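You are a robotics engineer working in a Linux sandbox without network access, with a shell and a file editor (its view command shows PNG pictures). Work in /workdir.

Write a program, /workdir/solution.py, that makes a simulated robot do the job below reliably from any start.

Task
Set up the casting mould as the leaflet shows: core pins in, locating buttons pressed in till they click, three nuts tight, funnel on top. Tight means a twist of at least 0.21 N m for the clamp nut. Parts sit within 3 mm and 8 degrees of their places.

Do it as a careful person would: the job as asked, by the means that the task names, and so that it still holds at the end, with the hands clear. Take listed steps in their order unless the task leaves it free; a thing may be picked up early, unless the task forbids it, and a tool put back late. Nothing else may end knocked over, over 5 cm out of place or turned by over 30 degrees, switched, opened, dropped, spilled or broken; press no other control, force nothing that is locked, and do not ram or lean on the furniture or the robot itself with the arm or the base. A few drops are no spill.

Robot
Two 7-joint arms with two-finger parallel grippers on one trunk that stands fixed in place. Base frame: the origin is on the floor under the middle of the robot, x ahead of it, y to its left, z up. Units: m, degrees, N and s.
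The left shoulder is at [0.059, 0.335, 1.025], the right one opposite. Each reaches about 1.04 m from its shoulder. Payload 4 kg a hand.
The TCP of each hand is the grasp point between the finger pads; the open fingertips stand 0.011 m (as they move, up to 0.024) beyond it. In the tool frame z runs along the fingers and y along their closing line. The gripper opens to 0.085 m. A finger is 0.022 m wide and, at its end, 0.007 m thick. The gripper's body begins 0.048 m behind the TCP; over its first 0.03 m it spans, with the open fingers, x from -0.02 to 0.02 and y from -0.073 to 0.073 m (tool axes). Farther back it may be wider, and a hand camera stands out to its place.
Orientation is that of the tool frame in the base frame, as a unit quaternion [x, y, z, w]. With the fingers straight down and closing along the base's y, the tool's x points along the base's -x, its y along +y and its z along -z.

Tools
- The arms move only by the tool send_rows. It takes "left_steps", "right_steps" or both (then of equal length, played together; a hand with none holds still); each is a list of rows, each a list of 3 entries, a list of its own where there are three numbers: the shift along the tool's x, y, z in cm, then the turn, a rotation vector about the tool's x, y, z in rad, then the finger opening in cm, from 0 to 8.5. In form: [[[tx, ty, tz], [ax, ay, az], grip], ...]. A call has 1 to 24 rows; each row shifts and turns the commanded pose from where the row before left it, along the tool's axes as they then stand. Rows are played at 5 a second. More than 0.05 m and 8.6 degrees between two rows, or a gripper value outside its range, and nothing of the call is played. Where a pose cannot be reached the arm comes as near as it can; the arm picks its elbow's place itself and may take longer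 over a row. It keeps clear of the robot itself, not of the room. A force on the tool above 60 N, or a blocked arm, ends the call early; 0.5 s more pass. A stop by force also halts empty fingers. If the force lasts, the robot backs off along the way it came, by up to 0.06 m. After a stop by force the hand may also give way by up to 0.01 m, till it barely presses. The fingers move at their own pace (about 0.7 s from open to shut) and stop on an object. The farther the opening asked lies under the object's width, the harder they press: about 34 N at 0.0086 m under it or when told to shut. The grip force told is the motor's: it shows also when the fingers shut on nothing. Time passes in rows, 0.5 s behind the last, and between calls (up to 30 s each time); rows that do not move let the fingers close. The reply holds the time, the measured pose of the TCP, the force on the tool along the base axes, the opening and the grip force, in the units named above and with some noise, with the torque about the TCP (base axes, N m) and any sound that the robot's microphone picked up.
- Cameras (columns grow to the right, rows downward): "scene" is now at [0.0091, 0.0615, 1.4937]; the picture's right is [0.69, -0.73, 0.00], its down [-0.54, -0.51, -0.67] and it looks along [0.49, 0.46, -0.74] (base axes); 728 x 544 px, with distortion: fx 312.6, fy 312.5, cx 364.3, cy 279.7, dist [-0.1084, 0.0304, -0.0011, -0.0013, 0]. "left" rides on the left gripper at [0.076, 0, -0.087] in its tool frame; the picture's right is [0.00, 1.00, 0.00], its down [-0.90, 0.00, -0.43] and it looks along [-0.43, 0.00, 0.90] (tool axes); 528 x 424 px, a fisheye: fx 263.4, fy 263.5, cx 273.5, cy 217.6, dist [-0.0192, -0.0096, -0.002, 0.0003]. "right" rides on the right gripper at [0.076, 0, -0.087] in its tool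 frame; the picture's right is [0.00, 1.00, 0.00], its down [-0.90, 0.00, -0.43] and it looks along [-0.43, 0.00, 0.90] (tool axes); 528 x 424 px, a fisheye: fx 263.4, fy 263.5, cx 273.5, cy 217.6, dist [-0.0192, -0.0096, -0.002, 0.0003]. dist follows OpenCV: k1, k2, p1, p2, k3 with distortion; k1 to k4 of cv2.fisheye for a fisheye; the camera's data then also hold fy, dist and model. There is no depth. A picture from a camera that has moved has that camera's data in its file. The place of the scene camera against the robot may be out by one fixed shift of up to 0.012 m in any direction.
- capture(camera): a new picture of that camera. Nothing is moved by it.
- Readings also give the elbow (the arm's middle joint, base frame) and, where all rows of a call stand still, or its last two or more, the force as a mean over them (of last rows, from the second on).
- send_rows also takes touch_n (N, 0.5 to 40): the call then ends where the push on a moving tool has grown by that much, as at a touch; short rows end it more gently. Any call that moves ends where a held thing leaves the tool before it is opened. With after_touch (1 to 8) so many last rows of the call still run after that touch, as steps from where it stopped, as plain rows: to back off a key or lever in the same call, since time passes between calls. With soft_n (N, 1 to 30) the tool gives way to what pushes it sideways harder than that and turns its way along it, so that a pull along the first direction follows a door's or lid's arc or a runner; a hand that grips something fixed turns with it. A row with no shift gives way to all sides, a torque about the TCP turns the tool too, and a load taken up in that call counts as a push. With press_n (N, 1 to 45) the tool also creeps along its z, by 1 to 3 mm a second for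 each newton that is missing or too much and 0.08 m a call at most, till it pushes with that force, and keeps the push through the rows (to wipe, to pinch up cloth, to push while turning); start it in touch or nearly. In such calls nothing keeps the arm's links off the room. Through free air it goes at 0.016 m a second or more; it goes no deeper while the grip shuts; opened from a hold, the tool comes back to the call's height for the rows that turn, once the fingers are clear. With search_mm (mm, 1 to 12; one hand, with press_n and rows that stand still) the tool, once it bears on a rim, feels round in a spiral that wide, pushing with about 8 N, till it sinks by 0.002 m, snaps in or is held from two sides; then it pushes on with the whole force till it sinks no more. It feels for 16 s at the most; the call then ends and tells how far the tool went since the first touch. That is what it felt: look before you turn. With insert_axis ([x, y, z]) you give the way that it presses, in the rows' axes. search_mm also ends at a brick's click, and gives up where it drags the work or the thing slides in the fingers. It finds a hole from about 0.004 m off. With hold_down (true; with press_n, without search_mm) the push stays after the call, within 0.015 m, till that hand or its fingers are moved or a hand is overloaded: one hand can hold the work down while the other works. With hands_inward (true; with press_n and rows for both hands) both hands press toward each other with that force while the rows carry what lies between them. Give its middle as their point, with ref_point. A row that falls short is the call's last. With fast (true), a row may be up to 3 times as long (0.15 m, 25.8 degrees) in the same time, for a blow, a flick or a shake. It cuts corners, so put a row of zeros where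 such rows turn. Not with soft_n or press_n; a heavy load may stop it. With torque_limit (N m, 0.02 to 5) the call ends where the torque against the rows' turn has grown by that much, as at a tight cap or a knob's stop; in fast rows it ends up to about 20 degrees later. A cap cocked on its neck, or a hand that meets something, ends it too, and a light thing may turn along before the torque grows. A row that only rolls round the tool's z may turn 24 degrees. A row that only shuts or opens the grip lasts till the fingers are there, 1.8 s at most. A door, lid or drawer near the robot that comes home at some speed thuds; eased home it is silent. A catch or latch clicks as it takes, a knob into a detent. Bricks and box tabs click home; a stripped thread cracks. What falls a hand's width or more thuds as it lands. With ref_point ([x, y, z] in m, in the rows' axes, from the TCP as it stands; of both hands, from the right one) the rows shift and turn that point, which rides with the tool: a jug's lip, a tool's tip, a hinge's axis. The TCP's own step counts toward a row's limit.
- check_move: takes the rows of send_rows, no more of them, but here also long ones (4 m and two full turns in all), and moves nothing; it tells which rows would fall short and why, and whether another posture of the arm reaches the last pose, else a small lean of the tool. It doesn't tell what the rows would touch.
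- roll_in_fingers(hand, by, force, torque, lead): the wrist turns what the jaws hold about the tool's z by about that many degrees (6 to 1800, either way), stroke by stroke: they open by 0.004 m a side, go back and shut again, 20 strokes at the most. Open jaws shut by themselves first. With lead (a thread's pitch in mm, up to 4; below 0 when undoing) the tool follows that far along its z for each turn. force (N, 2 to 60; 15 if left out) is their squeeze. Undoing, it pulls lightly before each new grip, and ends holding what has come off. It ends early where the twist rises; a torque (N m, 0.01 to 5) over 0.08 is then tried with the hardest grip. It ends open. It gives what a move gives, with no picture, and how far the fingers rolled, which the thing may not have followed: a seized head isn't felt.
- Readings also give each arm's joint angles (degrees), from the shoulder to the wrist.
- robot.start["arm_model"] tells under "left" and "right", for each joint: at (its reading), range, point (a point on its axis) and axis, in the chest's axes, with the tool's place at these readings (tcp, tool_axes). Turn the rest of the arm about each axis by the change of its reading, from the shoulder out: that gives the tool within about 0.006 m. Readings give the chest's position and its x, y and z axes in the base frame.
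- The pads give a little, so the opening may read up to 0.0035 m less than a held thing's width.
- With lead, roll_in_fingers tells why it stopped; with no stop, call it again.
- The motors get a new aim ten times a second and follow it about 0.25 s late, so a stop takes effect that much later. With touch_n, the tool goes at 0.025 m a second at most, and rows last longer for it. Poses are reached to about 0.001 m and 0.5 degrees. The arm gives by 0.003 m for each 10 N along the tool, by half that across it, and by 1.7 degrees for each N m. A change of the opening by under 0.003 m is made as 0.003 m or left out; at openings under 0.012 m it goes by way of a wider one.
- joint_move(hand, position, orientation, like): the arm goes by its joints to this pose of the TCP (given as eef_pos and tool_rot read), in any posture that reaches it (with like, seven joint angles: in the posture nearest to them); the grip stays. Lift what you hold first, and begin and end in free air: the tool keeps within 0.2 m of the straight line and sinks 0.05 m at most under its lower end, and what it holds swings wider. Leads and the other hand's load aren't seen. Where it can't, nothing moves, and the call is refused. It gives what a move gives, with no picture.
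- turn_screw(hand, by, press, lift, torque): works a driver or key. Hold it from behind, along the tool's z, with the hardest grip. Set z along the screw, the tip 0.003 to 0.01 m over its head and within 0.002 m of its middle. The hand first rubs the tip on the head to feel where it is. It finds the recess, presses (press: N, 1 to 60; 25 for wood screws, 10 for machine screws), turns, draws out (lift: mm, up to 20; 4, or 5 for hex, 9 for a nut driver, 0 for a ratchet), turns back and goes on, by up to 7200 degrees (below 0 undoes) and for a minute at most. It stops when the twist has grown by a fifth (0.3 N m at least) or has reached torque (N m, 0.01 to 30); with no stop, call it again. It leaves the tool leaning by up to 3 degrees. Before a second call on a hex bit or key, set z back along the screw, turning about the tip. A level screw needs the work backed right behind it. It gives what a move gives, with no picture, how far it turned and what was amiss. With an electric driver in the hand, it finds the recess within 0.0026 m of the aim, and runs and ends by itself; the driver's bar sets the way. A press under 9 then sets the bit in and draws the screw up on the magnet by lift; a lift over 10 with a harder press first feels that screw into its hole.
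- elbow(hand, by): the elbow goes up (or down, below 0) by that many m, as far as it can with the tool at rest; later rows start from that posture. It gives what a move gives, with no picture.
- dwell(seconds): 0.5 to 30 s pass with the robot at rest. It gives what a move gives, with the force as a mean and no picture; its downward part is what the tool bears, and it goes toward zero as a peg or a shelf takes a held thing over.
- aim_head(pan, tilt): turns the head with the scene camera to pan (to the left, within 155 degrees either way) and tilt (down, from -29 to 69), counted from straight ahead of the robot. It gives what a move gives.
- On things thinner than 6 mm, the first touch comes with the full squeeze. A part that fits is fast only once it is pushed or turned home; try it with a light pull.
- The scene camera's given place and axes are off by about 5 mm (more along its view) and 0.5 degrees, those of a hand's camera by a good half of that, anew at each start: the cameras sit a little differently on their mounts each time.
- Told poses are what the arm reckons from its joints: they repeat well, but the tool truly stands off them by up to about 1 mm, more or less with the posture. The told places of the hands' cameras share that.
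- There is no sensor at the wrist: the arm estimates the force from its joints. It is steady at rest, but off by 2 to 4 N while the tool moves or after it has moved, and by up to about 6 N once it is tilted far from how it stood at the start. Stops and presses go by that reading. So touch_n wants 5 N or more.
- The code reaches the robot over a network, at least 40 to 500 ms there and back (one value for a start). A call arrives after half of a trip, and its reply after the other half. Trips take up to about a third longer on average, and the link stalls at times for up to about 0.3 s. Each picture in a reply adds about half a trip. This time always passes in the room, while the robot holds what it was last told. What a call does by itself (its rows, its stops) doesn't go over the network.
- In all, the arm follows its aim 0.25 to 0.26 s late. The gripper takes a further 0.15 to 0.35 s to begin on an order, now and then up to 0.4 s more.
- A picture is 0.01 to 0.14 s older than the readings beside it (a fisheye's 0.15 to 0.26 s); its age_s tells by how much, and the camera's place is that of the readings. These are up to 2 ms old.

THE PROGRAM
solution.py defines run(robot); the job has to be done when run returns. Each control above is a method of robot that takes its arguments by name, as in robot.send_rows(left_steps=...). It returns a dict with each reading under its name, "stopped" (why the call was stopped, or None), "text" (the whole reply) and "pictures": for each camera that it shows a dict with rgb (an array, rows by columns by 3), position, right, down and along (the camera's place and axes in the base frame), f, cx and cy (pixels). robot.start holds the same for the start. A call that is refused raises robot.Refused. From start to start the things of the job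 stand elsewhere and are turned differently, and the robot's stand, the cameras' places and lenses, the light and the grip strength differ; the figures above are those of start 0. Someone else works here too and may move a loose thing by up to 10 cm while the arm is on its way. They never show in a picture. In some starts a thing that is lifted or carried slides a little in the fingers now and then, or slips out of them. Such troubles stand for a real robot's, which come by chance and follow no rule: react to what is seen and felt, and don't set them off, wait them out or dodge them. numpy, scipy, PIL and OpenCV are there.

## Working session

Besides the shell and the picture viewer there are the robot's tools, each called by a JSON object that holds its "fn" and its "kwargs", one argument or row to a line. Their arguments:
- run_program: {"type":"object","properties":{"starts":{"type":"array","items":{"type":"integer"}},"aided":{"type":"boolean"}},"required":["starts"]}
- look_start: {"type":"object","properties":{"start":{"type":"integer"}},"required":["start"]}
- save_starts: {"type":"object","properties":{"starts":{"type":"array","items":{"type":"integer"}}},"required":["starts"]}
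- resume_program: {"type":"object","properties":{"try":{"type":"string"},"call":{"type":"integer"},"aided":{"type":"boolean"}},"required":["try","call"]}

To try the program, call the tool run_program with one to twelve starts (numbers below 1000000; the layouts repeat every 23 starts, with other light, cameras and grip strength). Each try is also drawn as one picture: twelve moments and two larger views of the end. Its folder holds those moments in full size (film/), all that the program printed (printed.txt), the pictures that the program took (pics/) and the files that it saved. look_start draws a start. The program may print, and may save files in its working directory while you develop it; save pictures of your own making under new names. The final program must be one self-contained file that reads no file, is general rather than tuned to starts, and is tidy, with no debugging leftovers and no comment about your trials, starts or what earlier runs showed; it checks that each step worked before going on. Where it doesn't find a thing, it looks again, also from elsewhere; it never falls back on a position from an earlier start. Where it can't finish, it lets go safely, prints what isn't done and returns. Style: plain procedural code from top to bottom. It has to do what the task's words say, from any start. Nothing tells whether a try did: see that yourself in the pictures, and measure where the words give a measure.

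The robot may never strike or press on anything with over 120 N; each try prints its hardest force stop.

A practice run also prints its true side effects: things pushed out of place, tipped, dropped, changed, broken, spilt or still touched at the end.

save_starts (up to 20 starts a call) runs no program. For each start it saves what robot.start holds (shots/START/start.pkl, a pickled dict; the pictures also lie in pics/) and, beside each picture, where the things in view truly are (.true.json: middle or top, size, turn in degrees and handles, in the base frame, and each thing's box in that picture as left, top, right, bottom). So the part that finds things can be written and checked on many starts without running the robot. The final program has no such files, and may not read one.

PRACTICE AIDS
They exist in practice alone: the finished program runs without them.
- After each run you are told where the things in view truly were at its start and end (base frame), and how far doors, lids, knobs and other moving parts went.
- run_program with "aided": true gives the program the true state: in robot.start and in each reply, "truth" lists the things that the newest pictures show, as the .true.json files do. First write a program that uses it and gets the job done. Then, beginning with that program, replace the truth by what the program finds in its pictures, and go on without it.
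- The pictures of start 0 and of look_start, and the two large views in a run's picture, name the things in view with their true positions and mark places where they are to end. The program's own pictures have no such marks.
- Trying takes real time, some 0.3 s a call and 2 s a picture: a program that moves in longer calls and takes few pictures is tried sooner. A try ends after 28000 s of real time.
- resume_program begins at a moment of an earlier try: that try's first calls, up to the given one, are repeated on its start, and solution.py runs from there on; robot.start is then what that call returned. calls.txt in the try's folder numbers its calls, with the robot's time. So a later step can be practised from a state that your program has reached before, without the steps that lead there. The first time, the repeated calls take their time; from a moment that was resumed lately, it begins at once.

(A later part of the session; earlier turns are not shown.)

```bash
cd /workdir; cat src/70_find*
```

```text
# ---------------------------------------------------------------- finding things

def ramp(value, low, high):
    return np.clip((value - low) / (high - low), 0, 1)


def colour_likeness(kind, colours):
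    """How much each pixel has the part's colour, from 0 to 1."""
    red, green, blue = np.moveaxis(np.maximum(colours, 0.02), -1, 0)
    light, warmth, yellowness = (red + green + blue) / 3, 1 - green / red, 1 - blue / green
    if kind == "lower":
        return ramp(warmth, 0.35, 0.48)
    if kind == "upper":
        return ramp(light, 0.6, 0.45) * ramp(np.maximum(abs(warmth), abs(yellowness)), 0.35, 0.25)
    if kind == "plate":
        return ramp(1 - red / blue, 0.3, 0.5)
    if kind == "rack":
        return ramp(warmth, 0.1, 0.17) * ramp(warmth, 0.44, 0.36) * ramp(yellowness, 0.12, 0.22) * ramp(yellowness, 0.62, 0.5)
    if kind == "funnel":
        return ramp(yellowness, 0.04, 0.09) * ramp(yellowness, 0.38, 0.28) * ramp(warmth, 0.16, 0.1)
    if kind in ("nut", "pin"):
        return ramp(yellowness, 0.38, 0.55) * ramp(warmth, 0.5, 0.4)
    return ramp(np.maximum(abs(warmth), abs(yellowness)), 0.2, 0.12) * ramp(light, 0.55, 0.7)


def solids_of(thing):
    """Upright solids that enclose the part."""
    form, at, top = thing.shape, thing.position, reach_of(thing, 1)
    if lying(thing):
        return [post(centre, form.radius, top) for centre in at + np.outer([0.25, 0.7], form.height * thing.axes[:, 2])]
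    if thing.kind == "table":
        return [post(at, form.radius, top)] + [post(stud, 0.0045, at[2] + STUD_TOP) for stud in stud_places(thing)]
    if thing.kind == "rack":
        return [block(at, yaw_of(thing), 0.066, 0.036, top)]
    if thing.kind == "plate":
        return ([post(at + 0.0246 * heading(a), 0.0066, top) for a in range(0, 360, 20)]
                + [block(at + 0.05 * heading(a), a, 0.025, 0.011, top) for a in yaw_of(thing) + THIRDS])
    return [post(at, form.radius, top)]


def stud_places(table):
    return table.position + STUD_CIRCLE * heading(yaw_of(table) + THIRDS)


def solids_among(things):
    return [solid for thing in things for solid in solids_of(thing)]


def floors():
    """The levels that a part can rest on, each with the things whose tops form it; first the bench."""
    hosts = [thing for thing in W.things if thing.shape.period and thing.kind != "table"]
    return [(W.top, None)] + [(host.position[2] + host.shape.height, host) for host in hosts]


def over(host, points, margin):
    """Which points lie over the host, or over the bench if there is none, or no more than margin beside it."""
    if host is None:
        return on_bench(points, -margin)
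    return distances(points.reshape(-1, 3) * [1, 1, 0], solids_of(host)).reshape(points.shape[:-1]) < margin


def uncovered(view, things, floor):
    """The pixels that show neither the hand nor a thing that stands higher than the floor."""
    free = view.usable.copy()
    out = heading(np.arange(0, 360, 15))
    for x, y, yaw, length, breadth, radius, top in solids_among(things):
        if top > floor + 0.002:
            rim = (np.sign(out) * [length, breadth, 0] + (radius + 0.002) * out) @ turn_z(yaw).T + [x, y, 0]
            pixels = project(view, np.vstack([rim + floor * UP, rim + (top + 0.001) * UP]))
            cv2.fillConvexPoly(free, cv2.convexHull(pixels.round().astype(np.int32)), 0)
    return free


def local_mean(values, weights, kernel):
    total = cv2.filter2D(weights.astype(np.float32), -1, kernel, borderType=cv2.BORDER_CONSTANT)
    inside = cv2.filter2D((values * weights).astype(np.float32), -1, kernel, borderType=cv2.BORDER_CONSTANT)
    return inside / np.maximum(total, 0.3 * kernel.sum())


def ring_kernel(inner, outer, step):
    offsets = step * np.arange(-int(outer / step), int(outer / step) + 1)
    radius = np.hypot(offsets, offsets[:, None])
    return ((radius >= inner) & (radius <= outer)).astype(np.float32)


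def bend(image, step):
    """The three second derivatives of an image at the scale of a button's highlight."""
    down, right = np.gradient(blur(image, 0.0022 / step))
    return np.array([np.gradient(right, axis=1), *np.gradient(down)]) * (0.0022 / step) ** 2


def likeness_map(kind, views, grid, step, known, floor):
    """How much the part's look is seen around each cell of the grid.

    A button is told by its highlight, the table by its lack of grain, everything else by its colour.
    """
    total, count = 0.0, np.zeros(grid.shape[:2])
    for view in views:
        pixels = project(view, grid)
        colours = sample(view.rgb, pixels, cv2.INTER_CUBIC)
        shown = sample(uncovered(view, known, floor), pixels, cv2.INTER_NEAREST) > 0
        shown &= cv2.erode(sample(view.usable, pixels, cv2.INTER_NEAREST), np.ones((9, 9))) > 0
        likeness = colour_likeness(kind, blur(colours, 0.7))
        if kind == "button":
            likeness = bend(np.log(np.maximum(colours.min(2), 0.5)), step)
        elif kind == "table" and (shown & on_bench(grid)).any():
            light = np.log(np.maximum(colours.mean(2), 0.05))
            detail = np.abs(blur(light, 0.001 / step) - blur(light * shown, 0.004 / step) / (blur(shown, 0.004 / step) + 1e-3))
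            detail = blur(detail * shown, 0.004 / step) / (blur(shown, 0.004 / step) + 0.01)
            likeness *= ramp(detail / (np.median(detail[shown & on_bench(grid)]) + 1e-6), 0.9, 0.5)
        weight = shown * (0.3 / np.linalg.norm(grid - eye(view)[0], axis=2)) ** 4
        total, count = total + likeness * weight, count + weight
    if kind == "button":
        xx, yy, xy = total / (count + 0.2)
        return -4 * (xx + yy) - 5.6 * np.hypot((xx - yy) / 2, xy)
    likeness, shown = total / np.maximum(count, 1e-6), count > 0
    inner, outer = {"plate": (0.019, 0.029), "rack": (0, 0.06), "funnel": (0, 0.025), "pin": (0, 0.005),
                    "nut": (0, 0.014)}.get(kind, (0, 0.075))
    inside = local_mean(likeness, shown, ring_kernel(inner, outer, step))
    around = local_mean(likeness, shown, ring_kernel(outer + 0.006, outer + 0.014, step))
    return inside - 0.5 * around - (kind == "plate") * local_mean(likeness, shown, ring_kernel(0, 0.012, step))


def candidates(kind, views, centre, reach, known, count):
    """The likeliest places for a part of the kind within reach of the centre, each with its likeness."""
    form, found = SHAPES[kind], []
    step = 0.002 if form.radius > 0.02 else 0.0012
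    level = {"pin": 0.011, "button": 0.007, "funnel": 0.035}.get(kind, form.height)
    for floor, host in floors()[:1] if form.period else floors():
        spot, half = (centre, reach) if host is None else (host.position, host.shape.radius)
        grid = level_grid(spot, floor + level, half + form.radius + 0.02, step)
        likeness = likeness_map(kind, views, grid, step, known, floor)
        likeness[~over(host, grid, 0.002) | (np.linalg.norm(grid[..., :2] - centre[:2], axis=2) > reach)] = 0
        for _ in range(count):
            cell = np.unravel_index(likeness.argmax(), likeness.shape)
            found.append((grid[cell] - level * UP, float(likeness[cell])))
            likeness[np.linalg.norm(grid - grid[cell], axis=2) < max(1.8 * form.radius, 0.016)] = 0
    return sorted(found, key=lambda item: -item[1])[:count]


def resting(kind, place, pitch):
    """A part at that pitch, with its middle over the place and its lowest point on it."""
    thing = part(kind, place, turn_y(pitch))
    return moved(thing, place - np.r_[middle(thing)[:2], underside(thing)])


def resting_poses(thing, known):
    """The ways in which the part can rest at about its place, each with the turns worth trying."""
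    form, place = thing.shape, middle(thing)
    if form.period:
        level = part(thing.kind, np.r_[place[:2], thing.position[2] if thing.seated else W.top], turn_z(yaw_of(thing)))
        return [(level, np.arange(-form.period / 2, form.period / 2, 3))]
    poses = []
    for floor, host in floors():
        if host is None or over(host, place, 0.005):
            spot = np.r_[place[:2], floor]
            if small(thing) and host:
                poses.append((part(thing.kind, spot - SUNK[thing.kind] * UP), (0,)))
            beside = known and host is None and distances(spot[None], solids_among(known))[0] < form.radius + 0.006
            for pitch in (0, *form.rests, *((62, 118) if small(thing) else (20, 160)) * bool(beside)):
                poses.append((resting(thing.kind, spot, pitch), range(0, 360, 10) if pitch % 180 else (0,)))
    return poses


def fit(thing, views, reach, known):
    """Fits a part at rest to the pictures, from a rough place. Its lead tells by how much other poses fit worse."""
    hiding, step = solids_among(known), max(reach / 12, 0.0006 if small(thing) else 0.001)
    trials = [search(pose, views, reach, step, (turn,), hiding) for pose, turns in resting_poses(thing, known) for turn in turns]
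    for trial in trials:
        trial.score -= 0.04 * (propped(trial) or inverted(trial) or (lying(trial) and not small(trial)))
    best = max(trials, key=lambda trial: trial.score)
    rivals = [trial.score for trial in trials if trial.axes[:, 2] @ best.axes[:, 2] < 0.5]
    found = refine(best, views, freedom_at_rest(best), hiding)
    if ring(thing) and not thing.seated and found.score < 0.7:
        leaning = fit_leaning(thing, views[:3])
        found = leaning if leaning.score > found.score + 0.05 else found
    found.lead = best.score - max(rivals + [0])
    return found


def fit_leaning(thing, views):
    """Fits a ring that has fallen onto or against something."""
    rough, place = [coarse(view) for view in views], np.r_[middle(thing)[:2], W.top]
    loose, trials = [0.01, 0.01, 0.01, 10, 10, 10], []

    def spun(ring, angles):
        return [moved(ring, 0, np.radians(angle) * ring.axes[:, 2]) for angle in angles]

    for pitch, lift in [*product((10, 21, 33, 46), (0, 0.016)), *product((0,), (0.01, 0.025, 0.045, STUD_TOP))]:
        for start in spun(resting(thing.kind, place + lift * UP, pitch), range(0, 120, 120 if rubber(thing) else 20)):
            trials += [search(start, rough, 0.042, 0.006, (turn,)) for turn in range(0, 360 if pitch else 1, 30)]
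    trials = [refine(trial, rough, loose) for trial in sorted(trials, key=lambda trial: -trial.score)[:8]]
    best = refine(max(trials, key=lambda trial: trial.score), views, loose, ranges=FAR[2:])
    best = max((search(trial, views, 0.001, 0.001) for trial in spun(best, range(0, 120, 2))), key=lambda trial: trial.score)
    return refine(best, views, loose)


def touch_up(thing, views, hiding):
    """Fits an upright part whose place is known to a millimetre or two."""
    rough = search(thing, views, 0.002, 0.0005, solids=hiding)
    return refine(rough, views, [0.002, 0.002, 0, 0, 0, 1.5 * (thing.shape.period > 0)], hiding)


def resemblance(thing, views, solids=()):
    """How well what lies within a turned part's outline matches its metal or colour, from 0 to 1."""
    marks = []
    for view in () if thing.shape.period else views:
        pixels, inside = outline(thing, view, solids).pixels, np.zeros_like(view.usable)
        if len(pixels) > 4:
            cv2.fillConvexPoly(inside, cv2.convexHull(pixels.round().astype(np.int32)), 1)
            colours = view.rgb[(inside & view.usable) > 0]
            if thing.kind == "button":
                grey = (np.ptp(colours, axis=1) < 0.3 * colours.max(1)) & (colours.mean(1) > 0.3)
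                usual, highlight = np.percentile(colours.min(1), [50, 99])
                marks.append(ramp(grey.mean(), 0.3, 0.55) * ramp(highlight / (usual + 0.01), 1.2, 1.6))
            else:
                marks.append(ramp(colour_likeness(thing.kind, colours).mean(), 0, 0.15 if thing.kind == "funnel" else 0.3))
    return 1.0 if thing.shape.period else float(np.mean(marks or [0]))


def freedom_at_rest(thing):
    if propped(thing):
        return [0.003, 0.003, 0.002, 8, 8, 8]
    return [0.004, 0.004, 0, 0, 0, 8 * (lying(thing) or thing.shape.period > 0)]


def convincing(thing):
    return thing.score > (0.25 if thing.shape.sign == 0 else 0.48 if ring(thing) or (lying(thing) and not small(thing)) else 0.35)


def spot_parts(kind, views, centre, reach, known):
    """The parts of the kind that the pictures seem to show within reach of the centre, the likeliest first."""
    found = []
    count = {"button": 9, "pin": 5, "nut": 4}.get(kind, 1)
    for place, likeness in candidates(kind, views, centre, reach, known, count):
        if likeness > 0.35:
            nearest = sorted(views, key=lambda view: np.linalg.norm(eye(view)[0] - place))
            thing = part(kind, place)
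            showing = [view for view in nearest if outline(thing, view).share > 0.5][:3 if small(thing) else 6]
            thing = fit(thing, showing, 0.012 if thing.shape.radius > 0.02 else 0.006, known)
            thing.likeness = thing.score + 0.12 * likeness
            if thing.score > 0.15:
                found.append(thing)
    found.sort(key=lambda thing: -thing.likeness)
    return [thing for k, thing in enumerate(found) if all(gap(middle(thing), middle(other)) > 0.01 for other in found[:k])]


def on_bench(points, margin=0.0):
    """Which points lie over the open part of the bench top, at least margin from its edge and the leaflet."""
    if W.bench is None:
        return np.ones(points.shape[:-1], bool)
    local = (points - W.bench.centre) @ turn_z(W.bench.yaw)
    inside = (np.abs(local[..., :2]) < W.bench.half - margin).all(-1)
    left, right, foot = W.bench.leaflet
    return inside & ~((local[..., 0] > left - margin) & (local[..., 0] < right + margin) & (local[..., 1] > foot - margin))


def find_leaflet(views, yaw):
    """The middle of the leaflet's foot, a long bright edge on the far side that runs the way the rack does."""
    step = 0.002
    grid = level_grid([0, 0], 0, 0.62, step) @ turn_z(yaw).T + np.r_[W.middle[:2], W.top]
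    total, count = np.zeros((2, *grid.shape[:2]))
    for view in views:
        colours, shown = from_above(view, grid)
        light = np.log(np.maximum(blur(colours.min(2), 1), 0.7))
        shown = np.roll(shown, -2, 0) & np.roll(shown, 2, 0)
        total, count = total + shown * np.tanh((np.roll(light, -2, 0) - np.roll(light, 2, 0)) / 0.25), count + shown
    edge = cv2.blur((total / np.maximum(count, 1) - 0.1 * (count > 0)).astype(np.float32), (int(LEAFLET_WIDTH / step), 3))
    edge[:len(edge) // 2] = 0
    if edge.max() < 0.2:
        raise Trouble("the leaflet is not seen")
    return grid[np.unravel_index(edge.argmax(), edge.shape)]


def find_bench(views, foot, yaw):
    """The bench top's rectangle, from where the views agree on its grain."""
    step = 0.0015
    grid = level_grid(W.middle, W.top, 0.62, step)
    slopes, count = np.zeros((2, *grid.shape[:2]), np.float32), np.zeros(grid.shape[:2], np.float32)
    agree, pairs = np.zeros((3, *grid.shape[:2]), np.float32), count.copy()
    for view in views:
        pattern, plain = grain(view, grid, step)
        slope = np.array(np.gradient(pattern)) * plain
        agree += [slope[0] * slopes[0], slope[1] * slopes[1], (slope[0] * slopes[1] + slope[1] * slopes[0]) / 2]
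        pairs, slopes, count = pairs + count * plain, slopes + slope, count + plain
    xx, yy, xy = [blur(term, 5) / (blur(pairs, 5) + 0.2) for term in agree]
    mean, spread = (xx + yy) / 2, np.hypot((xx - yy) / 2, xy)
    speckled = mean - spread
    typical = np.percentile(speckled[np.linalg.norm(grid - W.middle, axis=2) < 0.2], 80)
    granite = (speckled > 0.12 * typical) & (speckled > 0.2 * mean) & (pairs > 0)
    granite = cv2.morphologyEx(granite.astype(np.uint8), cv2.MORPH_OPEN, ring_kernel(0, 0.008, step).astype(np.uint8))
    joined = largest(cv2.dilate(granite, ring_kernel(0, 0.03, step).astype(np.uint8))) & (granite > 0)
    low, high = np.percentile(grid[joined] @ turn_z(yaw), [0.1, 99.9], axis=0)
    high[1] = max(high[1], foot @ heading(yaw + 90) + LEAFLET_DEPTH)
    centre = turn_z(yaw) @ (low + high) / 2
    along, back, _ = (foot - centre) @ turn_z(yaw)
    W.bench = Record(centre=centre, yaw=yaw, half=(high - low)[:2] / 2,
                     leaflet=(along - LEAFLET_WIDTH / 2, along + LEAFLET_WIDTH / 2, back))


def largest(mask):
    count, labels, stats, _ = cv2.connectedComponentsWithStats(mask.astype(np.uint8))
    if count < 2:
        raise Trouble("the bench or the leaflet is not seen")
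    return labels == 1 + stats[1:, cv2.CC_STAT_AREA].argmax()


def furniture():
    """The bench, the leaning leaflet, and a wall taken to stand behind each edge that faces away from the robot."""
    if W.bench is None:
        return [block(W.middle, 0, 3, 3, W.top + LEAFLET_HEIGHT)]
    bench, axes = W.bench, turn_z(W.bench.yaw)
    solids = [block(W.middle, 0, 3, 3, W.top)]
    left, right, foot = bench.leaflet
    for k in range(12):
        depth = 0.2 - LEAFLET_DEPTH * k / 12
        centre = bench.centre + axes @ [(left + right) / 2, foot + 0.2 - depth / 2, 0]
        solids.append(block(centre, bench.yaw, (right - left) / 2, depth / 2, W.top + LEAFLET_HEIGHT * (k + 1) / 12))
    for side in range(4):
        out, reach = heading(bench.yaw + 90 * side), bench.half[side % 2]
        if bench.centre @ out + reach > 0:
            solids.append(block(bench.centre + (reach + 0.5) * out, bench.yaw + 90 * side, 0.5, 2, 3))
    return solids


def solids(*skip):
    """All that the hands must keep clear of; until the parts are found, a layer as high as the studs."""
    unknown = [] if W.things else [block(W.middle, 0, 3, 3, W.top + STUD_TOP)]
    return furniture() + unknown + solids_among(others(*skip))


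def red_disc(view):
    """Rough place of the lower mould half from its look and its known size, or None."""
    colours = blur(view.rgb, 1)
    colours = colours / np.median(colours[(view.usable > 0) & (np.ptp(colours, axis=2) < 0.3 * colours.max(2))], axis=0)
    red = (colour_likeness("lower", colours) > 0.5) & (view.usable > 0) & (colours[..., 0] > 0.3)
    red = cv2.morphologyEx(red.astype(np.uint8), cv2.MORPH_CLOSE, np.ones((5, 5)))
    if red.sum() < 400:
        return None
    rim = cv2.convexHull(cv2.findNonZero(largest(red).astype(np.uint8)))[:, 0]
    if cv2.contourArea(rim) < 400 or not cv2.erode(view.usable, np.ones((5, 5)))[rim[:, 1], rim[:, 0]].all():
        return None
    camera = eye(view)[0]
    spots = on_level(view, rim.astype(float), camera[2] - 1) - camera
    centre, sides, _ = cv2.minAreaRect(spots[:, :2].astype(np.float32))
    across = np.ptp(spots @ heading(bearing(centre) + 90))
    if min(sides) < 0.7 * max(sides):
        return None
    return camera + np.r_[centre, -1] * 2 * SHAPES["lower"].radius / across - HALF / 2 * UP
```

```bash
cd /workdir; cat src/80_plan*; cat src/90_main*
```

```text
# ---------------------------------------------------------------- planning a pick and place

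PAD = 0.011  # half the width of a finger
HOVER = 0.035
# The lowest and the highest level that the pads take, the radius of the hole for one finger, the outer radius.
GRIPS = {"lower": (0.006, HALF, 0.0175, 0.075), "upper": (0.004, HALF, 0.0175, 0.075),
         "plate": (0.0015, PLATE, 0.0182, 0.031), "funnel": (0.024, 0.046, 0, 0.027), "nut": (0.003, 0.014, 0, 0.015),
         "pin": (0.0115, 0.0185, 0, 0.006), "button": (0.0095, 0.016, 0, 0.0065)}
TILTS = (0, 10, -10, 20, -20, 30, -30, 40, -40, -50, -60)


def seat_of(kind, index=0):
    """A part of that kind as it sits in the finished mould."""
    table = the("table")
    circle, first = {"pin": (PIN_CIRCLE, 60), "button": (BUTTON_CIRCLE, 0), "nut": (STUD_CIRCLE, 0)}.get(kind, (0, 0))
    level = {"lower": 0, "plate": 2 * HALF, "nut": 2 * HALF + PLATE, "funnel": 2 * HALF + PLATE}.get(kind, HALF)
    place = circle * heading(yaw_of(table) + first + 120 * index) + (TABLE_TOP + level - SUNK.get(kind, 0)) * UP
    seat = part(kind, table.position + place, table.axes)
    seat.seated = True
    return seat


def guide_length(seat):
    """How far above its seat a part meets its hole or the studs."""
    return SUNK.get(seat.kind) or W.top + STUD_TOP - seat.position[2]


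def with_tip_at(tip, yaw, tilt, opening):
    pose = np.r_[tip, yaw, tilt]
    return shifted(pose, -tip_reach(opening) * tool_axes(pose)[:, 2])


def grasp_upright(thing, turn, tilt, side, along):
    """The hand's pose on an upright part, and the part's width there.

    A ring is taken by its wall on that side of its hole, or the plate by an arm that far along.
    """
    low, high, hole, radius = GRIPS[thing.kind]
    if along:
        hole, radius = 0, 0.011
    sine, cosine = np.sin(np.radians(abs(tilt))), np.cos(np.radians(tilt))
    level = low + PAD * sine
    ahead = ((high - level) * sine / cosine + PAD / cosine - PAD * cosine) / 2
    inner = np.sqrt(max(hole ** 2 - (ahead + PAD * cosine) ** 2, 0)) if hole else -radius
    frame = (thing.axes if thing.shape.period else np.eye(3)) @ turn_z(turn)
    tip = thing.position + frame @ [along + np.sign(tilt) * ahead, side * (radius + inner) / 2, level]
    return with_tip_at(tip, *yaw_and_tilt(frame @ turn_y(180 - tilt)), radius - inner), radius - inner


def grasp_lying(thing, turn, tilt, _, along):
    """Like grasp_upright, for a lying pin or button; turn counts from the way its shank points."""
    form, yaw = thing.shape, turn + bearing(-thing.axes[:, 2])
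    sine, cosine = np.sin(np.radians(abs(tilt))), np.cos(np.radians(tilt))
    along += np.sign(tilt) * PAD * (cosine - (1 - abs(tilt) / 45) ** 2)
    centre = middle(thing) + 0.0018 * thing.axes[:, 2] + along * heading(yaw)
    breadth = 2 * form.radius + (form.height - 2 * form.radius) * np.sqrt(abs(np.sin(np.radians(turn))))
    return with_tip_at(np.r_[centre[:2], underside(thing) + 0.001 + PAD * sine], yaw, tilt, breadth), breadth


def grasp_waist(thing, turn, tilt, pivot, _):
    """The deepest grasp on a toppled part that keeps the fingertips off the bench, now and once they have tilted by pivot."""
    yaw, sideways = turn + bearing(-thing.axes[:, 2]), np.linspace(-PAD, PAD, 89)
    endwise = turn % 180 and not inverted(thing)
    centre, breadth = (middle(thing), thing.shape.height) if endwise else (waist(thing), 2 * thing.shape.radius)
    depth = np.full(len(sideways), 0.008)
    for by in (0, pivot):
        then, lean = moved(thing, 0, np.radians(by) * heading(yaw - 90)), np.radians(tilt + by)
        room = waist(then)[2] - underside(then) - 0.0009 - PAD * abs(np.sin(lean)) + sideways * np.sin(lean)
        depth = np.minimum(depth, room / np.cos(lean))
    best = (np.minimum(depth, PAD - np.abs(sideways)) - 0.01 * np.abs(sideways)).argmax()
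    tip = centre + tool_axes([0, 0, 0, yaw, tilt]) @ [-sideways[best], 0, depth[best]]
    return with_tip_at(tip, yaw, tilt, breadth), breadth


def grasp(thing, choice):
    if not lying(thing):
        return grasp_upright(thing, *choice)
    return (grasp_lying if small(thing) and not inverted(thing) and not choice[2] else grasp_waist)(thing, *choice)


def body_balls(thing):
    """The part as balls [x, y, z, radius] in its own frame."""
    form = thing.shape
    if small(thing):
        return np.array([[0, 0, 0.004, 0.004], [0, 0, 0.012, form.radius], [0, 0, form.height - 0.0065, form.radius]])
    size = min(form.height / 2, 0.012)
    return np.array([[*(r * heading(a))[:2], z, size] for z in {size, form.height - size}
                     for r in np.arange(form.radius - size, 0, -2.5 * size)
                     for a in np.linspace(0, 360, int(3.5 * r / size) + 3, endpoint=False)])


def in_hand(thing, position, axes):
    """The part as it lies in the frame of a tool at that place."""
    held = Record(thing=thing, position=(thing.position - position) @ axes, axes=axes.T @ thing.axes)
    balls = body_balls(thing)
    held.balls = np.c_[balls[:, :3] @ held.axes.T + held.position, balls[:, 3]]
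    return held


def as_held(held, position, axes):
    """A copy of the held part where a tool at that place has it."""
    thing = moved(held.thing, 0)
    thing.position, thing.axes = position + axes @ held.position, axes @ held.axes
    return thing


def upright_pose(held, place, yaw, part_yaw=None):
    """The hand's pose, at about that yaw, that has the held part upright at the place."""
    pose = np.r_[0, 0, 0, yaw, np.degrees(np.arctan2(-held.axes[0, 2], -held.axes[2, 2]))]
    if part_yaw is not None:
        pose[3] += wrap(part_yaw - bearing(tool_axes(pose) @ held.axes[:, 0]), 120)
    return shifted(pose, place - tool_axes(pose) @ held.position)


def seating_pose(held, seat, yaw):
    return upright_pose(held, seat.position, yaw, yaw_of(seat) if seat.shape.period else None)


def laying_pose(grip, place, yaw):
    """The hand's pose that lays a toppled part on the bench at the place as it lay before, but for the grip's pivot."""
    pose = np.r_[0, 0, 0, yaw, grip.pose[4] + grip.pivot]
    thing = as_held(grip.held, pose[:3], tool_axes(pose))
    return shifted(pose, place - np.r_[middle(thing)[:2], underside(thing)])


def rating(hand, pose, opening, rise, around, least_room=0.0005):
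    """How awkward it is to come down from rise above to the pose with that opening; inf if it cannot be done."""
    strain = posture(hand, pose).strain
    if strain < 0.98:
        strain = max(strain, posture(hand, shifted(pose, rise * UP)).strain)
    if strain >= 0.98:
        return np.inf
    balls = hand_balls(opening)
    over_bench = ((balls[48:, :3] @ tool_axes(pose)[2] + pose[2]) - balls[48:, 3]).min() - W.top
    room = clearance(hand, pose, balls, around)
    if room < least_room or over_bench < 0.003:
        return np.inf
    return 4 * max(strain - 0.88, 0) + 100 * max(0.006 - room, 0) + 10 * max(0.025 - room, 0)


def choices(thing):
    """The grasps worth trying on the part, as (turn, tilt, side or pivot, along), each with how much worse it holds."""
    if lying(thing):
        turns = range(0, 360, 15) if inverted(thing) else (0, 180)
        pivot = min(round(pitch_of(thing)), 72 if small(thing) and inverted(thing) else 90)
        found = [(choice, cost) for lean, cost in ((min(0.85 * pivot, 66), 0), (0.67 * pivot, 0.15)) for turn in turns
                 for choice, fits in (((turn, pivot - lean, -pivot, 0), turn == 0), ((turn, -lean, pivot, 0), turn == 180))
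                 if (fits or inverted(thing)) and not (propped(thing) and small(thing))]
        if small(thing) and not inverted(thing):
            return found + [((turn, tilt, 0, along), 0.02 * abs(tilt) + 0.015 * abs(wrap(turn, 180)) + 100 * abs(along))
                            for turn in range(0, 360, 15) for tilt in (0, 15, -15, -30, -45) for along in (0, -0.006, 0.006)]
        turns = range(0, 360, 90) if abs(pitch_of(thing) - 90) < 10 else turns
        return found + [((turn, tilt, 0, 0), 0.02 * abs(tilt)) for turn in turns for tilt in TILTS]
    if not thing.shape.period:
        return [((turn, tilt, 0, 0), 0.02 * abs(tilt)) for turn in range(0, 360, 15) for tilt in TILTS]
    skews, tilts = ((0,), (0,)) if thing.kind == "plate" else ((0, -10, 10, -20, 20), TILTS)
    found = [((third + 60 + skew - 90 * side, tilt, side, 0), 0.02 * abs(tilt) + 0.002 * abs(skew))
             for third, skew, side, tilt in product(THIRDS, skews, (-1, 1), tilts)]
    if thing.kind == "plate":
        found += [((third + turn, tilt, 0, along), 0.6 + 0.02 * abs(tilt))
                  for third, (turn, along), tilt in product(THIRDS, ((0, 0.045), (180, -0.045)), TILTS)]
    return [(choice, cost + 8 * abs(thing.axes[2] @ heading(choice[0] + 90))) for choice, cost in found]


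def grips(thing):
    """All the grips that a hand can take on the part, the handiest first; after a failure, the order is stirred."""
    around, found = solids(thing, *beneath(thing))[1:], []
    for (choice, cost), hand in product(choices(thing), W.hands):
        grip = Record(hand=hand, choice=choice, pivot=choice[2] * lying(thing))
        grip.pose, grip.width = grasp(thing, choice)
        grip.opening = min(grip.width + (0.01 if small(thing) else 0.014), WIDE)
        grip.cost = cost + 0.3 * thing.failures * W.chance.random()
        grip.cost += rating(hand, grip.pose, grip.opening, HOVER, around, 0.006 if grip.pivot else 0.0005)
        if np.isfinite(grip.cost):
            grip.held = in_hand(thing, grip.pose[:3], tool_axes(grip.pose))
            found.append(grip)
    return sorted(found, key=lambda grip: grip.cost)


def beneath(thing):
    """The things that the part rests on or in."""
    level = underside(thing) + SUNK.get(thing.kind, 0) * (not lying(thing))
    return [host for host in others(thing) if host.shape.period and host.kind != "table" and thing.position[2] > W.top + 0.003
            and over(host, middle(thing), 0.003) and host.position[2] + host.shape.height < level + 0.002]


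def cheapest(goal, usable, targets, cost_of):
    """The cheapest move of all grips and their (place, yaw) targets, trying no more grips than needed; or None."""
    best = Record(cost=np.inf)
    for grip in usable:
        for place, yaw in targets(grip) if grip.cost < best.cost else ():
            cost = grip.cost + cost_of(grip, place, yaw)
            if cost < best.cost:
                best = Record(goal=goal, grip=grip, place=place, yaw=yaw, cost=cost)
    return best if np.isfinite(best.cost) else None


def around_seat(seat, *skip):
    """What a hand at the seat must keep clear of: all but the rings below it and the stud that it sits on."""
    studs_beside = [post(stud, 0.0045, W.top + STUD_TOP) for stud in stud_places(the("table")) if gap(stud, seat.position) > 0.01]
    return solids(*skip, *[thing for thing in mould() if thing.shape.period])[1:] + studs_beside


def plan_to_seat(thing, seat, usable):
    around, rated = around_seat(seat, thing), {}

    def cost_of(grip, place, yaw):
        turn, *rest = grip.choice
        key = (grip.hand, yaw, turn % 120 if seat.shape.period else 0, *rest)
        if key not in rated:
            rated[key] = rating(grip.hand, seating_pose(grip.held, seat, yaw), grip.opening, guide_length(seat) + 0.02, around)
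        return rated[key]

    targets = [(seat.position, yaw) for yaw in range(0, 360, seat.shape.period or 15)]
    limit = {"plate": 10, "nut": 30, "funnel": 40}.get(thing.kind, 20)
    return cheapest("seat", [grip for grip in usable if abs(grip.pose[4]) <= limit], lambda grip: targets, cost_of)


def free_spots(thing, hand):
    """Roomy and handy places on the bench for the part, well apart, each with its cost."""
    spots = level_grid(W.bench.centre, W.top, 0.45, 0.015).reshape(-1, 3)
    spots = spots[on_bench(spots, max(thing.shape.radius, 0.035))]
    room = distances(spots, solids()[1:]) - thing.shape.radius
    far = [np.linalg.norm((spots - W.arms[h].shoulder)[:, :2], axis=1) for h in (nearest_hand(the("table").position), hand)]
    edge = sum(~on_bench(spots, margin) for margin in (0.05, 0.065, 0.08, 0.1, 0.12))
    cost = (15 * np.maximum(0.045 - room, 0) + 15 * np.maximum(far[0] - 0.62, 0) + 2 * np.maximum(far[1] - 0.62, 0)
            + 0.12 * edge + 1.5 * np.linalg.norm(spots - thing.position, axis=1))
    cost[room < 0.006] = np.inf
    found = {}
    while len(found) < 14 and np.isfinite(cost.min()):
        spot = spots[cost.argmin()]
        found[tuple(spot)] = cost.min()
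        cost[np.linalg.norm(spots - spot, axis=1) < 0.035] = np.inf
    return found


def plan_to_bench(goal, thing, usable):
    """The best way to "stand" or "lay" the part where it is handier, or None."""
    around, rated = solids(thing)[1:], {}
    spots = {hand: free_spots(thing, hand) for hand in W.hands}

    def cost_of(grip, place, yaw):
        turn, *rest = grip.choice
        key = (grip.hand, place, yaw, turn * lying(thing), *rest)
        if key not in rated:
            pose = upright_pose(grip.held, place, yaw) if goal == "stand" else laying_pose(grip, place, yaw)
            rated[key] = spots[grip.hand][place] + rating(grip.hand, pose, grip.opening, HOVER, around)
            if goal == "lay" and np.isfinite(rated[key]):
                laid = as_held(grip.held, pose[:3], tool_axes(pose))
                next_grasp = grasp_waist(laid, 0, 30, -90, 0)[0]
                rated[key] += min(2, rating(nearest_hand(the("table").position), next_grasp, grip.opening, HOVER, around))
        return rated[key] + 0.001 * abs(unwound(grip.hand, np.r_[place, yaw, 0])[3] - unwound(grip.hand, grip.pose)[3])

    return cheapest(goal, usable, lambda grip: product(spots[grip.hand], range(0, 360, 20)), cost_of)


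def plan(thing, seat):
    """The next move of the part: to its seat if that can be done, else nearer to upright or at least into the open; or None."""
    usable = grips(thing)
    if not lying(thing):
        return (None if propped(thing) else plan_to_seat(thing, seat, usable)) or plan_to_bench("stand", thing, usable)
    return (plan_to_bench("lay" if inverted(thing) else "stand", thing, [grip for grip in usable if grip.pivot])
            or plan_to_bench("lay", thing, [grip for grip in usable if not grip.pivot][:12]))


# ---------------------------------------------------------------- the job

def feel_bench():
    """Takes the bench's exact height from a light touch of the shut fingertips on a free spot."""
    table = the("table")
    for spot in list(free_spots(part("pin", table.position), nearest_hand(table.position)))[:3]:
        hand, pose = from_above_pose(part("pin", spot), 0, 0)
        W.arms[hand].opening = 0
        with suppress(Trouble):
            travel(hand, shifted(pose, 0.015 * UP))
            touched = follow(hand, [shifted(pose, -0.015 * UP)], pace=0.002, touch_n=6)
            error = where(hand)[2] - pose[2]
            rise(hand)
            note("felt", error)
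            if touched and abs(error) < 0.005:
                W.top += error
                for thing in W.things + W.spares:
                    thing.position[2] += error
                return


def survey(askew):
    """Sets the hand cameras right and finds the bench and everything on it."""
    for arm in W.arms.values():
        arm.camera_fix = np.zeros(6)
    W.middle = find_station()
    W.top, W.bench, W.things = W.middle[2], None, []
    nearest, other = sorted(HANDS, key=lambda hand: gap(W.arms[hand].shoulder, W.middle))
    W.hands = [nearest, other] if gap(W.arms[other].shoulder, W.middle) < 0.85 else [nearest]
    views = [view for hand in W.hands for view in overview(hand, askew)]
    W.middle = np.median([disc for disc in map(red_disc, views) if disc is not None] or [W.middle], axis=0)
    W.top = W.middle[2]
    calibrate([balance(view) for view in views], 0.0015, 0.018)
    calibrate(views, 0.0014, 0.008)
    away = bearing(W.middle) - 90
    yaw = away + wrap(yaw_of(find_rack(views)) - away, 180)
    foot = find_leaflet(views, yaw)
    find_bench(views, foot, yaw)
    views += scan()
    calibrate(views, 0.0014, 0.008)
    find_bench(views, foot, yaw)
    W.things = [find_rack(W.scanned)]
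    take_stock(W.scanned)
    feel_bench()
    calibrate(views, 0.0011, 0.003, 0.00005)


def recover():
    """Frees the hands after a trouble: a part still held is put back, one that slipped is to be looked for."""
    for hand in W.hands:
        arm = W.arms[hand]
        arm.command = measured(hand)
        with suppress(Trouble):
            if arm.held:
                set_opening(hand, 0)
            rise(hand, max(W.top + STUD_TOP + HOVER - where(hand)[2], 0))
            if arm.held:
                set_down(hand, arm.grip.pose)
                W.seat_tried = False
        if arm.held:
            drop(hand)
            set_opening(hand, arm.grip.opening)
            rise(hand)


def install(kind, index):
    """Brings one part into its seat and makes it fast there."""
    W.sounds, W.seat_tried = "", False
    for _ in range(16):
        try:
            if not W.mould_known:
                find_mould(host_of(seat_of(kind)))
            seat = seat_of(kind, index)
            found = W.seat_tried and find_in_seat(seat)
            if found:
                W.things = [thing for thing in W.things if not (thing.kind == kind and thing.astray)]
                if ring(seat):
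                    press_down(found, seat)
                if kind == "button" and "snap" not in W.sounds:
                    press_home(seat)
                if kind == "nut":
                    tighten(seat)
                W.things.append(seat)
                return
            W.seat_tried = False
            thing = fetch(kind)
            move = plan(thing, seat)
            note("plan", thing, move)
            thing.failures += 1
            if move is None:
                make_room(thing)
            elif move.goal == "seat":
                put_in(thing, index, move)
            else:
                move_on_bench(thing, move)
            thing.failures -= 1
        except Trouble as trouble:
            print("%s %d: %s" % (kind, index + 1, trouble))
            recover()
    raise Trouble("the %s could not be put in" % kind)


def get_ready():
    """Surveys the bench from the arms' rest poses; if that fails, again with other views."""
    for askew in (0, 25, 50):
        try:
            for hand in HANDS:
                swing_to(hand, rest_pose(hand))
            return survey(askew)
        except Trouble as trouble:
            print("survey: %s" % trouble)
            recover()
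    raise Trouble("the bench could not be surveyed")


def run(robot):
    W.robot, W.now, W.sounds, W.chance = robot, dict(robot.start), "", np.random.default_rng(0)
    W.bench, W.things, W.hands, W.scanned, W.mould_known = None, [], [], [], False
    W.arms = {hand: read_arm(hand) for hand in HANDS}
    steps = [(kind, index) for kind, count in STEPS.items() for index in range(count)]
    try:
        get_ready()
        while steps:
            install(*steps[0])
            steps.pop(0)
        print("The mould is set up.")
    except Trouble as trouble:
        print("Not done: %s (%s)" % (", ".join("%s %d" % (kind, index + 1) for kind, index in steps), trouble))
    for hand in W.hands:
        with suppress(Trouble):
            go(hand, rest_pose(hand))
```

```bash
cd /workdir; cat src/85_handle*; cat e24.py
```

```text
# ---------------------------------------------------------------- picking and placing

def carried(hand):
    """The held part, moved to where the hand now has it."""
    held = W.arms[hand].held
    update(held.thing, as_held(held, *measured(hand)))
    return held.thing


def fit_held_ring(thing, view, frame, give):
    """Fits a ring in the fingers, which squash it if it is rubber; give is 0 while it still lies flat."""
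    freedom = [0.003, 0.003, 0.003 * give, 3 * give, 3 * give, 4, 0.03 * rubber(thing)]
    starts = [moved(thing, 0, frame @ np.radians([0, pitch * give, turn]), view.tool[0])
              for pitch in (0, -10, 10) for turn in (0, -8, 8)]
    best = max((refine(start, [view], freedom, frame=frame, ranges=FAR) for start in starts), key=lambda trial: trial.score)
    return refine(best, [view], freedom, frame=frame)


def look_in_hand(hand, view):
    """Takes from the picture how the part lies in the fingers, if it has slid or turned there. Tells whether it is seen."""
    thing, frame = carried(hand), turn_z(where(hand)[3])
    before = search(thing, [view], 0.0004, 0.0004)
    if ring(thing):
        found = fit_held_ring(thing, view, frame, 1)
    else:
        trials = {(sag, pitch): search(moved(thing, -0.001 * sag * UP, np.radians(pitch) * frame[:, 1]), [view], 0.0004, 0.0004)
                  for sag in range(-2, 9) for pitch in range(-18, 19, 3)}
        found = trials[max(trials, key=lambda key: trials[key].score - 0.01 * abs(key[0]) - 0.004 * abs(key[1]))]
    note("slid", found, before)
    if convincing(found) and found.score > before.score + (0.03 if ring(thing) else 0.1):
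        update(thing, found)
        W.arms[hand].held = in_hand(thing, *measured(hand))
    return convincing(found)


def rise(hand, by=HOVER):
    pose = shifted(where(hand), by * UP)
    if follow(hand, [pose], pace=0.012):
        follow(hand, [pose], pace=0.012)


def shut(hand, thing, breadth):
    """Shuts the fingers on the part. Of a rubber one it tells, from two forces, at what opening they just hold it."""
    if not rubber(thing):
        set_opening(hand, 0)
        return 0
    set_opening(hand, breadth - 0.004)
    light = W.now[hand + "_grip_force"]
    set_opening(hand, 0)
    return breadth - 0.004 + 0.0086 * (light - 4.5) / max(W.now[hand + "_grip_force"], 15)


def pick(thing, grip):
    """Takes the part and lifts it a little."""
    hand, arm, hiding = grip.hand, W.arms[grip.hand], solids_among(others(thing))
    arm.opening = grip.opening
    travel(hand, shifted(grip.pose, HOVER * UP))
    view = balance(capture(hand))
    if outline(thing, view, hiding).share > (0.1 if ring(thing) else 0.6):
        found = thing if small(thing) else touch_up(thing, [view], hiding)
        note("hover", found, thing)
        if not convincing(found) or resemblance(found, [view], hiding) < 0.4:
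            raise Trouble("the %s is no longer where it was" % thing.kind)
        update(thing, found)
    pose = unwound(hand, grasp(thing, grip.choice)[0])
    tips = pose[2] + tool_axes(pose)[2] @ [np.sign(pose[4]) * PAD, 0, tip_reach(grip.width)]
    deepest = shifted(pose, -0.004 * UP) if lying(thing) and not propped(thing) and tips < underside(thing) + 0.0012 else pose
    stopped = follow(hand, [shifted(pose, 0.02 * UP), deepest], pace=0.003 if lying(thing) else 0.005, touch_n=7)
    if deepest is not pose and where(hand)[2] < pose[2] + 0.002:
        follow(hand, [deepest], pace=0.002)  # a lying part is held best with the fingertips just off the bench
        note("felt", where(hand)[2] - pose[2])
        pose[2] = where(hand)[2] + 0.0003
    elif stopped:
        raise Trouble("the fingers met something on their way down to the %s" % thing.kind)
    if not settle(hand, pose):
        raise Trouble("the hand is held up beside the %s" % thing.kind)
    grip.eased = shut(hand, thing, grip.width)
    position, axes = measured(hand)
    if ring(thing):
        found = fit_held_ring(thing, balance(capture(hand)), turn_z(pose[3]), propped(thing))
    else:
        found = moved(thing, axes[:, 1] * ((position - middle(thing)) @ axes[:, 1]))
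    note("hand", found, thing)
    give = 0.012 if lying(thing) or ring(thing) else 0.005
    if not max(grip.width - give, 0.005) < width(hand) < grip.width + 0.004 or (ring(thing) and not convincing(found)):
        set_opening(hand, grip.opening)
        raise Trouble("the fingers did not get the %s" % thing.kind)
    update(thing, found)
    arm.held, arm.grip, grip.pose, W.things = in_hand(thing, position, axes), grip, pose, others(thing)
    rise(hand, 0.02)


def let_go(hand):
    arm, thing = W.arms[hand], carried(hand)
    set_opening(hand, arm.grip.opening)
    arm.held, thing.squash, thing.handled = None, 0.0, True
    W.things.append(thing)
    rise(hand)


def set_down(hand, pose):
    """Lowers the held part onto what is under it at that pose of the hand, and lets go."""
    pose = unwound(hand, pose)
    travel(hand, shifted(pose, 0.02 * UP))
    follow(hand, [shifted(pose, 0.003 * UP), shifted(pose, -0.0005 * UP)], pace=0.003, touch_n=8)
    let_go(hand)


def move_on_bench(thing, move):
    pick(thing, move.grip)
    hand = move.grip.hand
    if move.goal == "stand":
        set_down(hand, upright_pose(W.arms[hand].held, move.place, move.yaw))
    else:
        set_down(hand, laying_pose(move.grip, move.place, move.yaw))


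def make_room(thing):
    """Moves aside the loose part that is nearest to one that no hand can get at."""
    near = [(distances(middle(thing)[None] * [1, 1, 0], solids_of(other))[0], k) for k, other in enumerate(W.things)
            if other is not thing and other.kind in STEPS and not other.seated]
    for distance, k in sorted(near)[:1]:
        other = seek(W.things[k]) if distance < 0.04 else None
        move = other and plan_to_bench("lay" if lying(other) else "stand", other, [grip for grip in grips(other) if not grip.pivot])
        if move:
            return move_on_bench(other, move)
    raise Trouble("no hand can take the %s" % thing.kind)


def host_of(seat):
    """The part of the mould whose holes or studs the seat belongs to."""
    return the({"pin": "lower", "button": "lower", "funnel": "plate"}.get(seat.kind, "table"))


def refit_mould(host, views):
    """Corrects the mould's place by what the pictures show of one of its parts. Tells whether that was there."""
    loads = [carried(hand) for hand in W.hands if W.arms[hand].held]
    found = touch_up(host, views, solids_among(others(host, the("table")) + loads))
    note("mould", found, host)
    W.mould_known = convincing(found) or found.score > 0.38
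    if W.mould_known:
        update(host, found)
    return W.mould_known


def find_mould(host):
    """Fixes the place of the mould by two close pictures; if it is not there, looks around for it first."""
    hand = nearest_hand(host.position)
    for _ in range(2):
        views = [look_at(hand, host)]
        views.append(look_at(hand, host, views))
        if refit_mould(host, views):
            return
        top, views = [thing for thing in mould() if thing.shape.period][-1], look_around(host.position)
        shifts = level_grid([0.02, 0.02], 0, 0.1, 0.04).reshape(-1, 3)
        found = max((fit(moved(top, shift), views, 0.022, []) for shift in shifts), key=lambda trial: trial.score)
        if convincing(found):
            update(top, found)
    raise Trouble("the mould is not found")


def highest_hole(thing):
    """The level of the ring's underside at the highest of its holes for the studs."""
    return thing.position[2] + (STUD_CIRCLE * heading(THIRDS) @ thing.axes[2]).max()


def slip_over_studs(hand, yaw):
    """Lowers the held ring over the studs. Where it lands on one, it is tried a little to one side.

    The holes of a squashed rubber ring do not match the studs, so the grip is eased as it comes to their tips;
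    from there the ring may glide down ahead of the fingers.
    """
    arm = W.arms[hand]
    seat = seat_of(arm.held.thing.kind)
    guide = guide_length(seat)
    for ahead, aside, turn in ((0, 0, 0), (0, 0, 0), (0, 1, 0), (0, -1, 0), (1, 0, 0), (-1, 0, 0), (0, 0, 1), (0, 0, -1)):
        seen = look_in_hand(hand, balance(capture(hand)))
        if not seen or abs(carried(hand).axes[:, 2] @ measured(hand)[1][:, 1]) > np.radians(3):
            raise Trouble("the %s lies askew in the fingers" % seat.kind)
        aim = moved(seat, turn_z(yaw) @ [0.001 * ahead, 0.001 * aside, 0], 0.014 * turn * UP)
        pose = unwound(hand, seating_pose(arm.held, aim, yaw))
        settle(hand, shifted(pose, (guide + 0.004) * UP))
        follow(hand, [shifted(pose, guide * UP)], pace=0.002)
        note("over", carried(hand), seat)
        set_opening(hand, arm.grip.eased)
        note("eased", hand)
        follow(hand, [shifted(pose, (guide - 0.01) * UP)], pace=0.001, touch_n=10)
        note("eased", hand)
        note("down", carried(hand).position[2] - seat.position[2])
        if look_in_hand(hand, balance(capture(hand))) and highest_hole(carried(hand)) < W.top + STUD_TOP - 0.005:
            follow(hand, [shifted(pose, -0.0005 * UP)], pace=0.003, touch_n=10)
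            note("eased", hand)
            note("down", carried(hand).position[2] - seat.position[2])
            return
        set_opening(hand, 0)
        if width(hand) < 0.005:
            return
        rise(hand, 0.018)
    W.mould_known = False
    raise Trouble("the %s does not go over the studs" % seat.kind)


def lower_into_seat(hand, index, yaw):
    """Lowers the held part into its hole or onto its stud. Where it lands on an edge, the hand feels round for the way in."""
    kind = W.arms[hand].held.thing.kind

    def entered():
        return carried(hand).position[2] - seat.position[2] < 0.65 * guide_length(seat) or "snap" in W.sounds

    for attempt in range(2):
        view = balance(capture(hand))
        if attempt and not small(seat_of(kind)):
            look_in_hand(hand, view)
        if not refit_mould(host_of(seat_of(kind)), [view]):
            raise Trouble("the mould is not where it was")
        seat = seat_of(kind, index)
        pose = unwound(hand, seating_pose(W.arms[hand].held, seat, yaw))
        settle(hand, shifted(pose, (guide_length(seat) + 0.006) * UP))
        note("over", carried(hand), seat)
        follow(hand, [shifted(pose, -0.008 * UP)], pace=0.002, touch_n=7)
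        note("down", carried(hand).position[2] - seat.position[2])
        if not entered():
            play(hand, [], press_n=10, search_mm=4, insert_axis=(-UP @ tool_axes(pose)).tolist())
            note("down", carried(hand).position[2] - seat.position[2])
        if entered():
            return
        rise(hand, 0.014)
    W.mould_known = False
    raise Trouble("the %s does not go in" % kind)


def put_in(thing, index, move):
    """Takes the part to its seat. A ring hides the studs, so the hand first looks at them from where it will bring it."""
    hand, seat = move.grip.hand, seat_of(thing.kind, index)
    if ring(thing):
        travel(hand, shifted(seating_pose(move.grip.held, seat, move.yaw), (guide_length(seat) + 0.025) * UP))
        if not refit_mould(host_of(seat), [balance(capture(hand))]):
            raise Trouble("the mould is not where it was")
    pick(thing, move.grip)
    W.seat_tried = True
    travel(hand, shifted(seating_pose(W.arms[hand].held, seat, move.yaw), (guide_length(seat) + 0.014) * UP))
    if ring(thing):
        slip_over_studs(hand, move.yaw)
    else:
        lower_into_seat(hand, index, move.yaw)
    if thing.kind == "button" and "snap" not in W.sounds:
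        follow(hand, [shifted(where(hand), -0.012 * UP)], pace=0.002, touch_n=12)
    let_go(hand)
    thing.astray = True


def find_in_seat(seat):
    """The part as the pictures show it in its seat or on the way into it, or None."""
    hand, views = nearest_hand(seat.position), []
    hiding = solids_of(the("lower")) if small(seat) else ()
    highest = {"pin": 0.005, "button": 0.005, "funnel": 0.008, "nut": 0.012}.get(seat.kind, guide_length(seat) - 0.005)
    W.things.append(seat)
    try:
        for _ in range(2):
            views.append(look_at(hand, seat, views))
            lifts = np.arange(-0.002, highest + 0.008, 0.008 if ring(seat) else 0.001)
            trials = [search(moved(seat, lift * UP), views, 0.001, 0.0005, solids=hiding) for lift in lifts]
            if ring(seat):
                trials = [refine(trial, views, [0.001, 0.001, 0.005, 3, 3, 1], ranges=FAR) for trial in trials]
            found = max(trials, key=lambda trial: trial.score)
            found.score *= resemblance(found, views, hiding)
            note("sits", found, seat)
            in_line = gap(found.position, seat.position) < 0.004 and -0.005 < found.position[2] - seat.position[2] < highest
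            if in_line and convincing(found):
                return found
        return None
    finally:
        W.things = others(seat)


def from_above_pose(seat, level, opening):
    """A hand and its pose with the fingers straight down and their tips at that level over the seat."""
    around = around_seat(seat, *[thing for thing in mould() if gap(thing.position, seat.position) < 0.005])
    poses = [(hand, unwound(hand, with_tip_at(seat.position + level * UP, yaw, 0, opening)))
             for hand in W.hands for yaw in range(0, 360, 15)]
    return min(poses, key=lambda item: rating(*item, opening, HOVER, around) + 0.3 * effort(where(item[0]), item[1]))


def press_home(button):
    """Presses the button with the shut fingertips, harder each time, till it clicks."""
    hand, pose = from_above_pose(button, button.shape.height, 0)
    W.arms[hand].opening = 0
    for force in (15, 25, 35):
        travel(hand, shifted(pose, 0.012 * UP))
        follow(hand, [shifted(pose, -0.012 * UP)], pace=0.002, touch_n=force)
        note("down", where(hand)[2] - pose[2])
        rise(hand, 0.025)
        if "snap" in W.sounds:
            return
    W.seat_tried = False
    lose("button", button.position)
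    raise Trouble("the button does not click")


def press_down(thing, seat):
    """Presses a ring that has stuck on the studs down with the shut fingertips, on its high side."""
    for force in (15, 20, 25, 30):
        if thing is None:
            break
        if highest_hole(thing) < seat.position[2] + 0.003:
            return
        high = bearing(-thing.axes[:, 2])
        spot = thing.position + (0.025 * heading(high) if rubber(thing) else 0.045 * heading(high - wrap(high - yaw_of(thing), 120)))
        hand, pose = from_above_pose(part(thing.kind, spot), thing.shape.height, 0)
        W.arms[hand].opening = 0
        travel(hand, shifted(pose, 0.015 * UP))
        follow(hand, [shifted(pose, (seat.position[2] - spot[2] - 0.003) * UP)], pace=0.003, touch_n=force)
        rise(hand, 0.06)
        thing = find_in_seat(seat)
    raise Trouble("the %s does not go down the studs" % seat.kind)


def tighten(nut):
    """Runs the nut down its thread till the wrist feels the twist; a lesser one is asked if the fingers slip."""
    opening = 0.044
    hand, pose = from_above_pose(nut, 0.005, opening)
    W.arms[hand].opening = opening
    travel(hand, shifted(pose, HOVER * UP))
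    for torque in (0.3, 0.3, 0.3, 0.3, 0.3, 0.27, 0.25):
        settle(hand, pose)
        reply = call("roll_in_fingers", hand=hand, by=720, force=15, torque=torque, lead=1.25)
        note("roll", reply)
        W.arms[hand].command = measured(hand)
        if "twist at the wrist rose" in reply["text"]:
            return rise(hand)
    raise Trouble("the nut does not get tight")

# fault injection
import random
FI=Record(rng=None,done={},kinds=('pin','button','nut'),skip=(),p=0.45,most=1,part=None)
_go=go
def go(hand,goal):
    arm=W.arms[hand]
    if FI.rng is None: FI.rng=random.Random(int(sum(W.robot.start['left_joint angles'])*1000)+SEED)
    if arm.held and arm.held.thing.kind in FI.kinds and FI.done.get(FI.part,0)<FI.most and FI.rng.random()<FI.p:
        FI.done[FI.part]=FI.done.get(FI.part,0)+1
        way=find_way(hand,where(hand),unwound(hand,goal),balls_of(hand),solids())
        if way:
            rows=rows_through(hand,way,0.015); f=FI.rng.uniform(0.05,0.35) if FI.rng.random()<0.5 else FI.rng.uniform(0.35,0.9)
            k=max(1,int(len(rows)*f)); rows=rows[:k+3]
            for r in rows[k:]: r[2]=min(8.5,100*width(hand)+2)
            for first in range(0,len(rows),24):
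                W.now.update(W.robot.send_rows(**{hand+'_steps':rows[first:first+24]})); CALLS[0]+=1
            arm.command=measured(hand); arm.opening=rows[-1][2]/100
            t=drop(hand); print('Injected',t.kind,'f%.2f'%f,where(hand)*[1e3,1e3,1e3,1,1],'call',CALLS[0]+1)
            raise Trouble('injected slip')
    _go(hand,goal)
_install2=install
def install(kind,index):
    FI.part=(kind,index); TROUBLES[0]=0
    if kind in FI.skip: return
    try: _install2(kind,index)
    except SystemError:
        print('Gave up',kind,index)
        if kind not in('nut','funnel','pin','button'): raise
        _recover()
MAXT[0]=3; SEED=0
```

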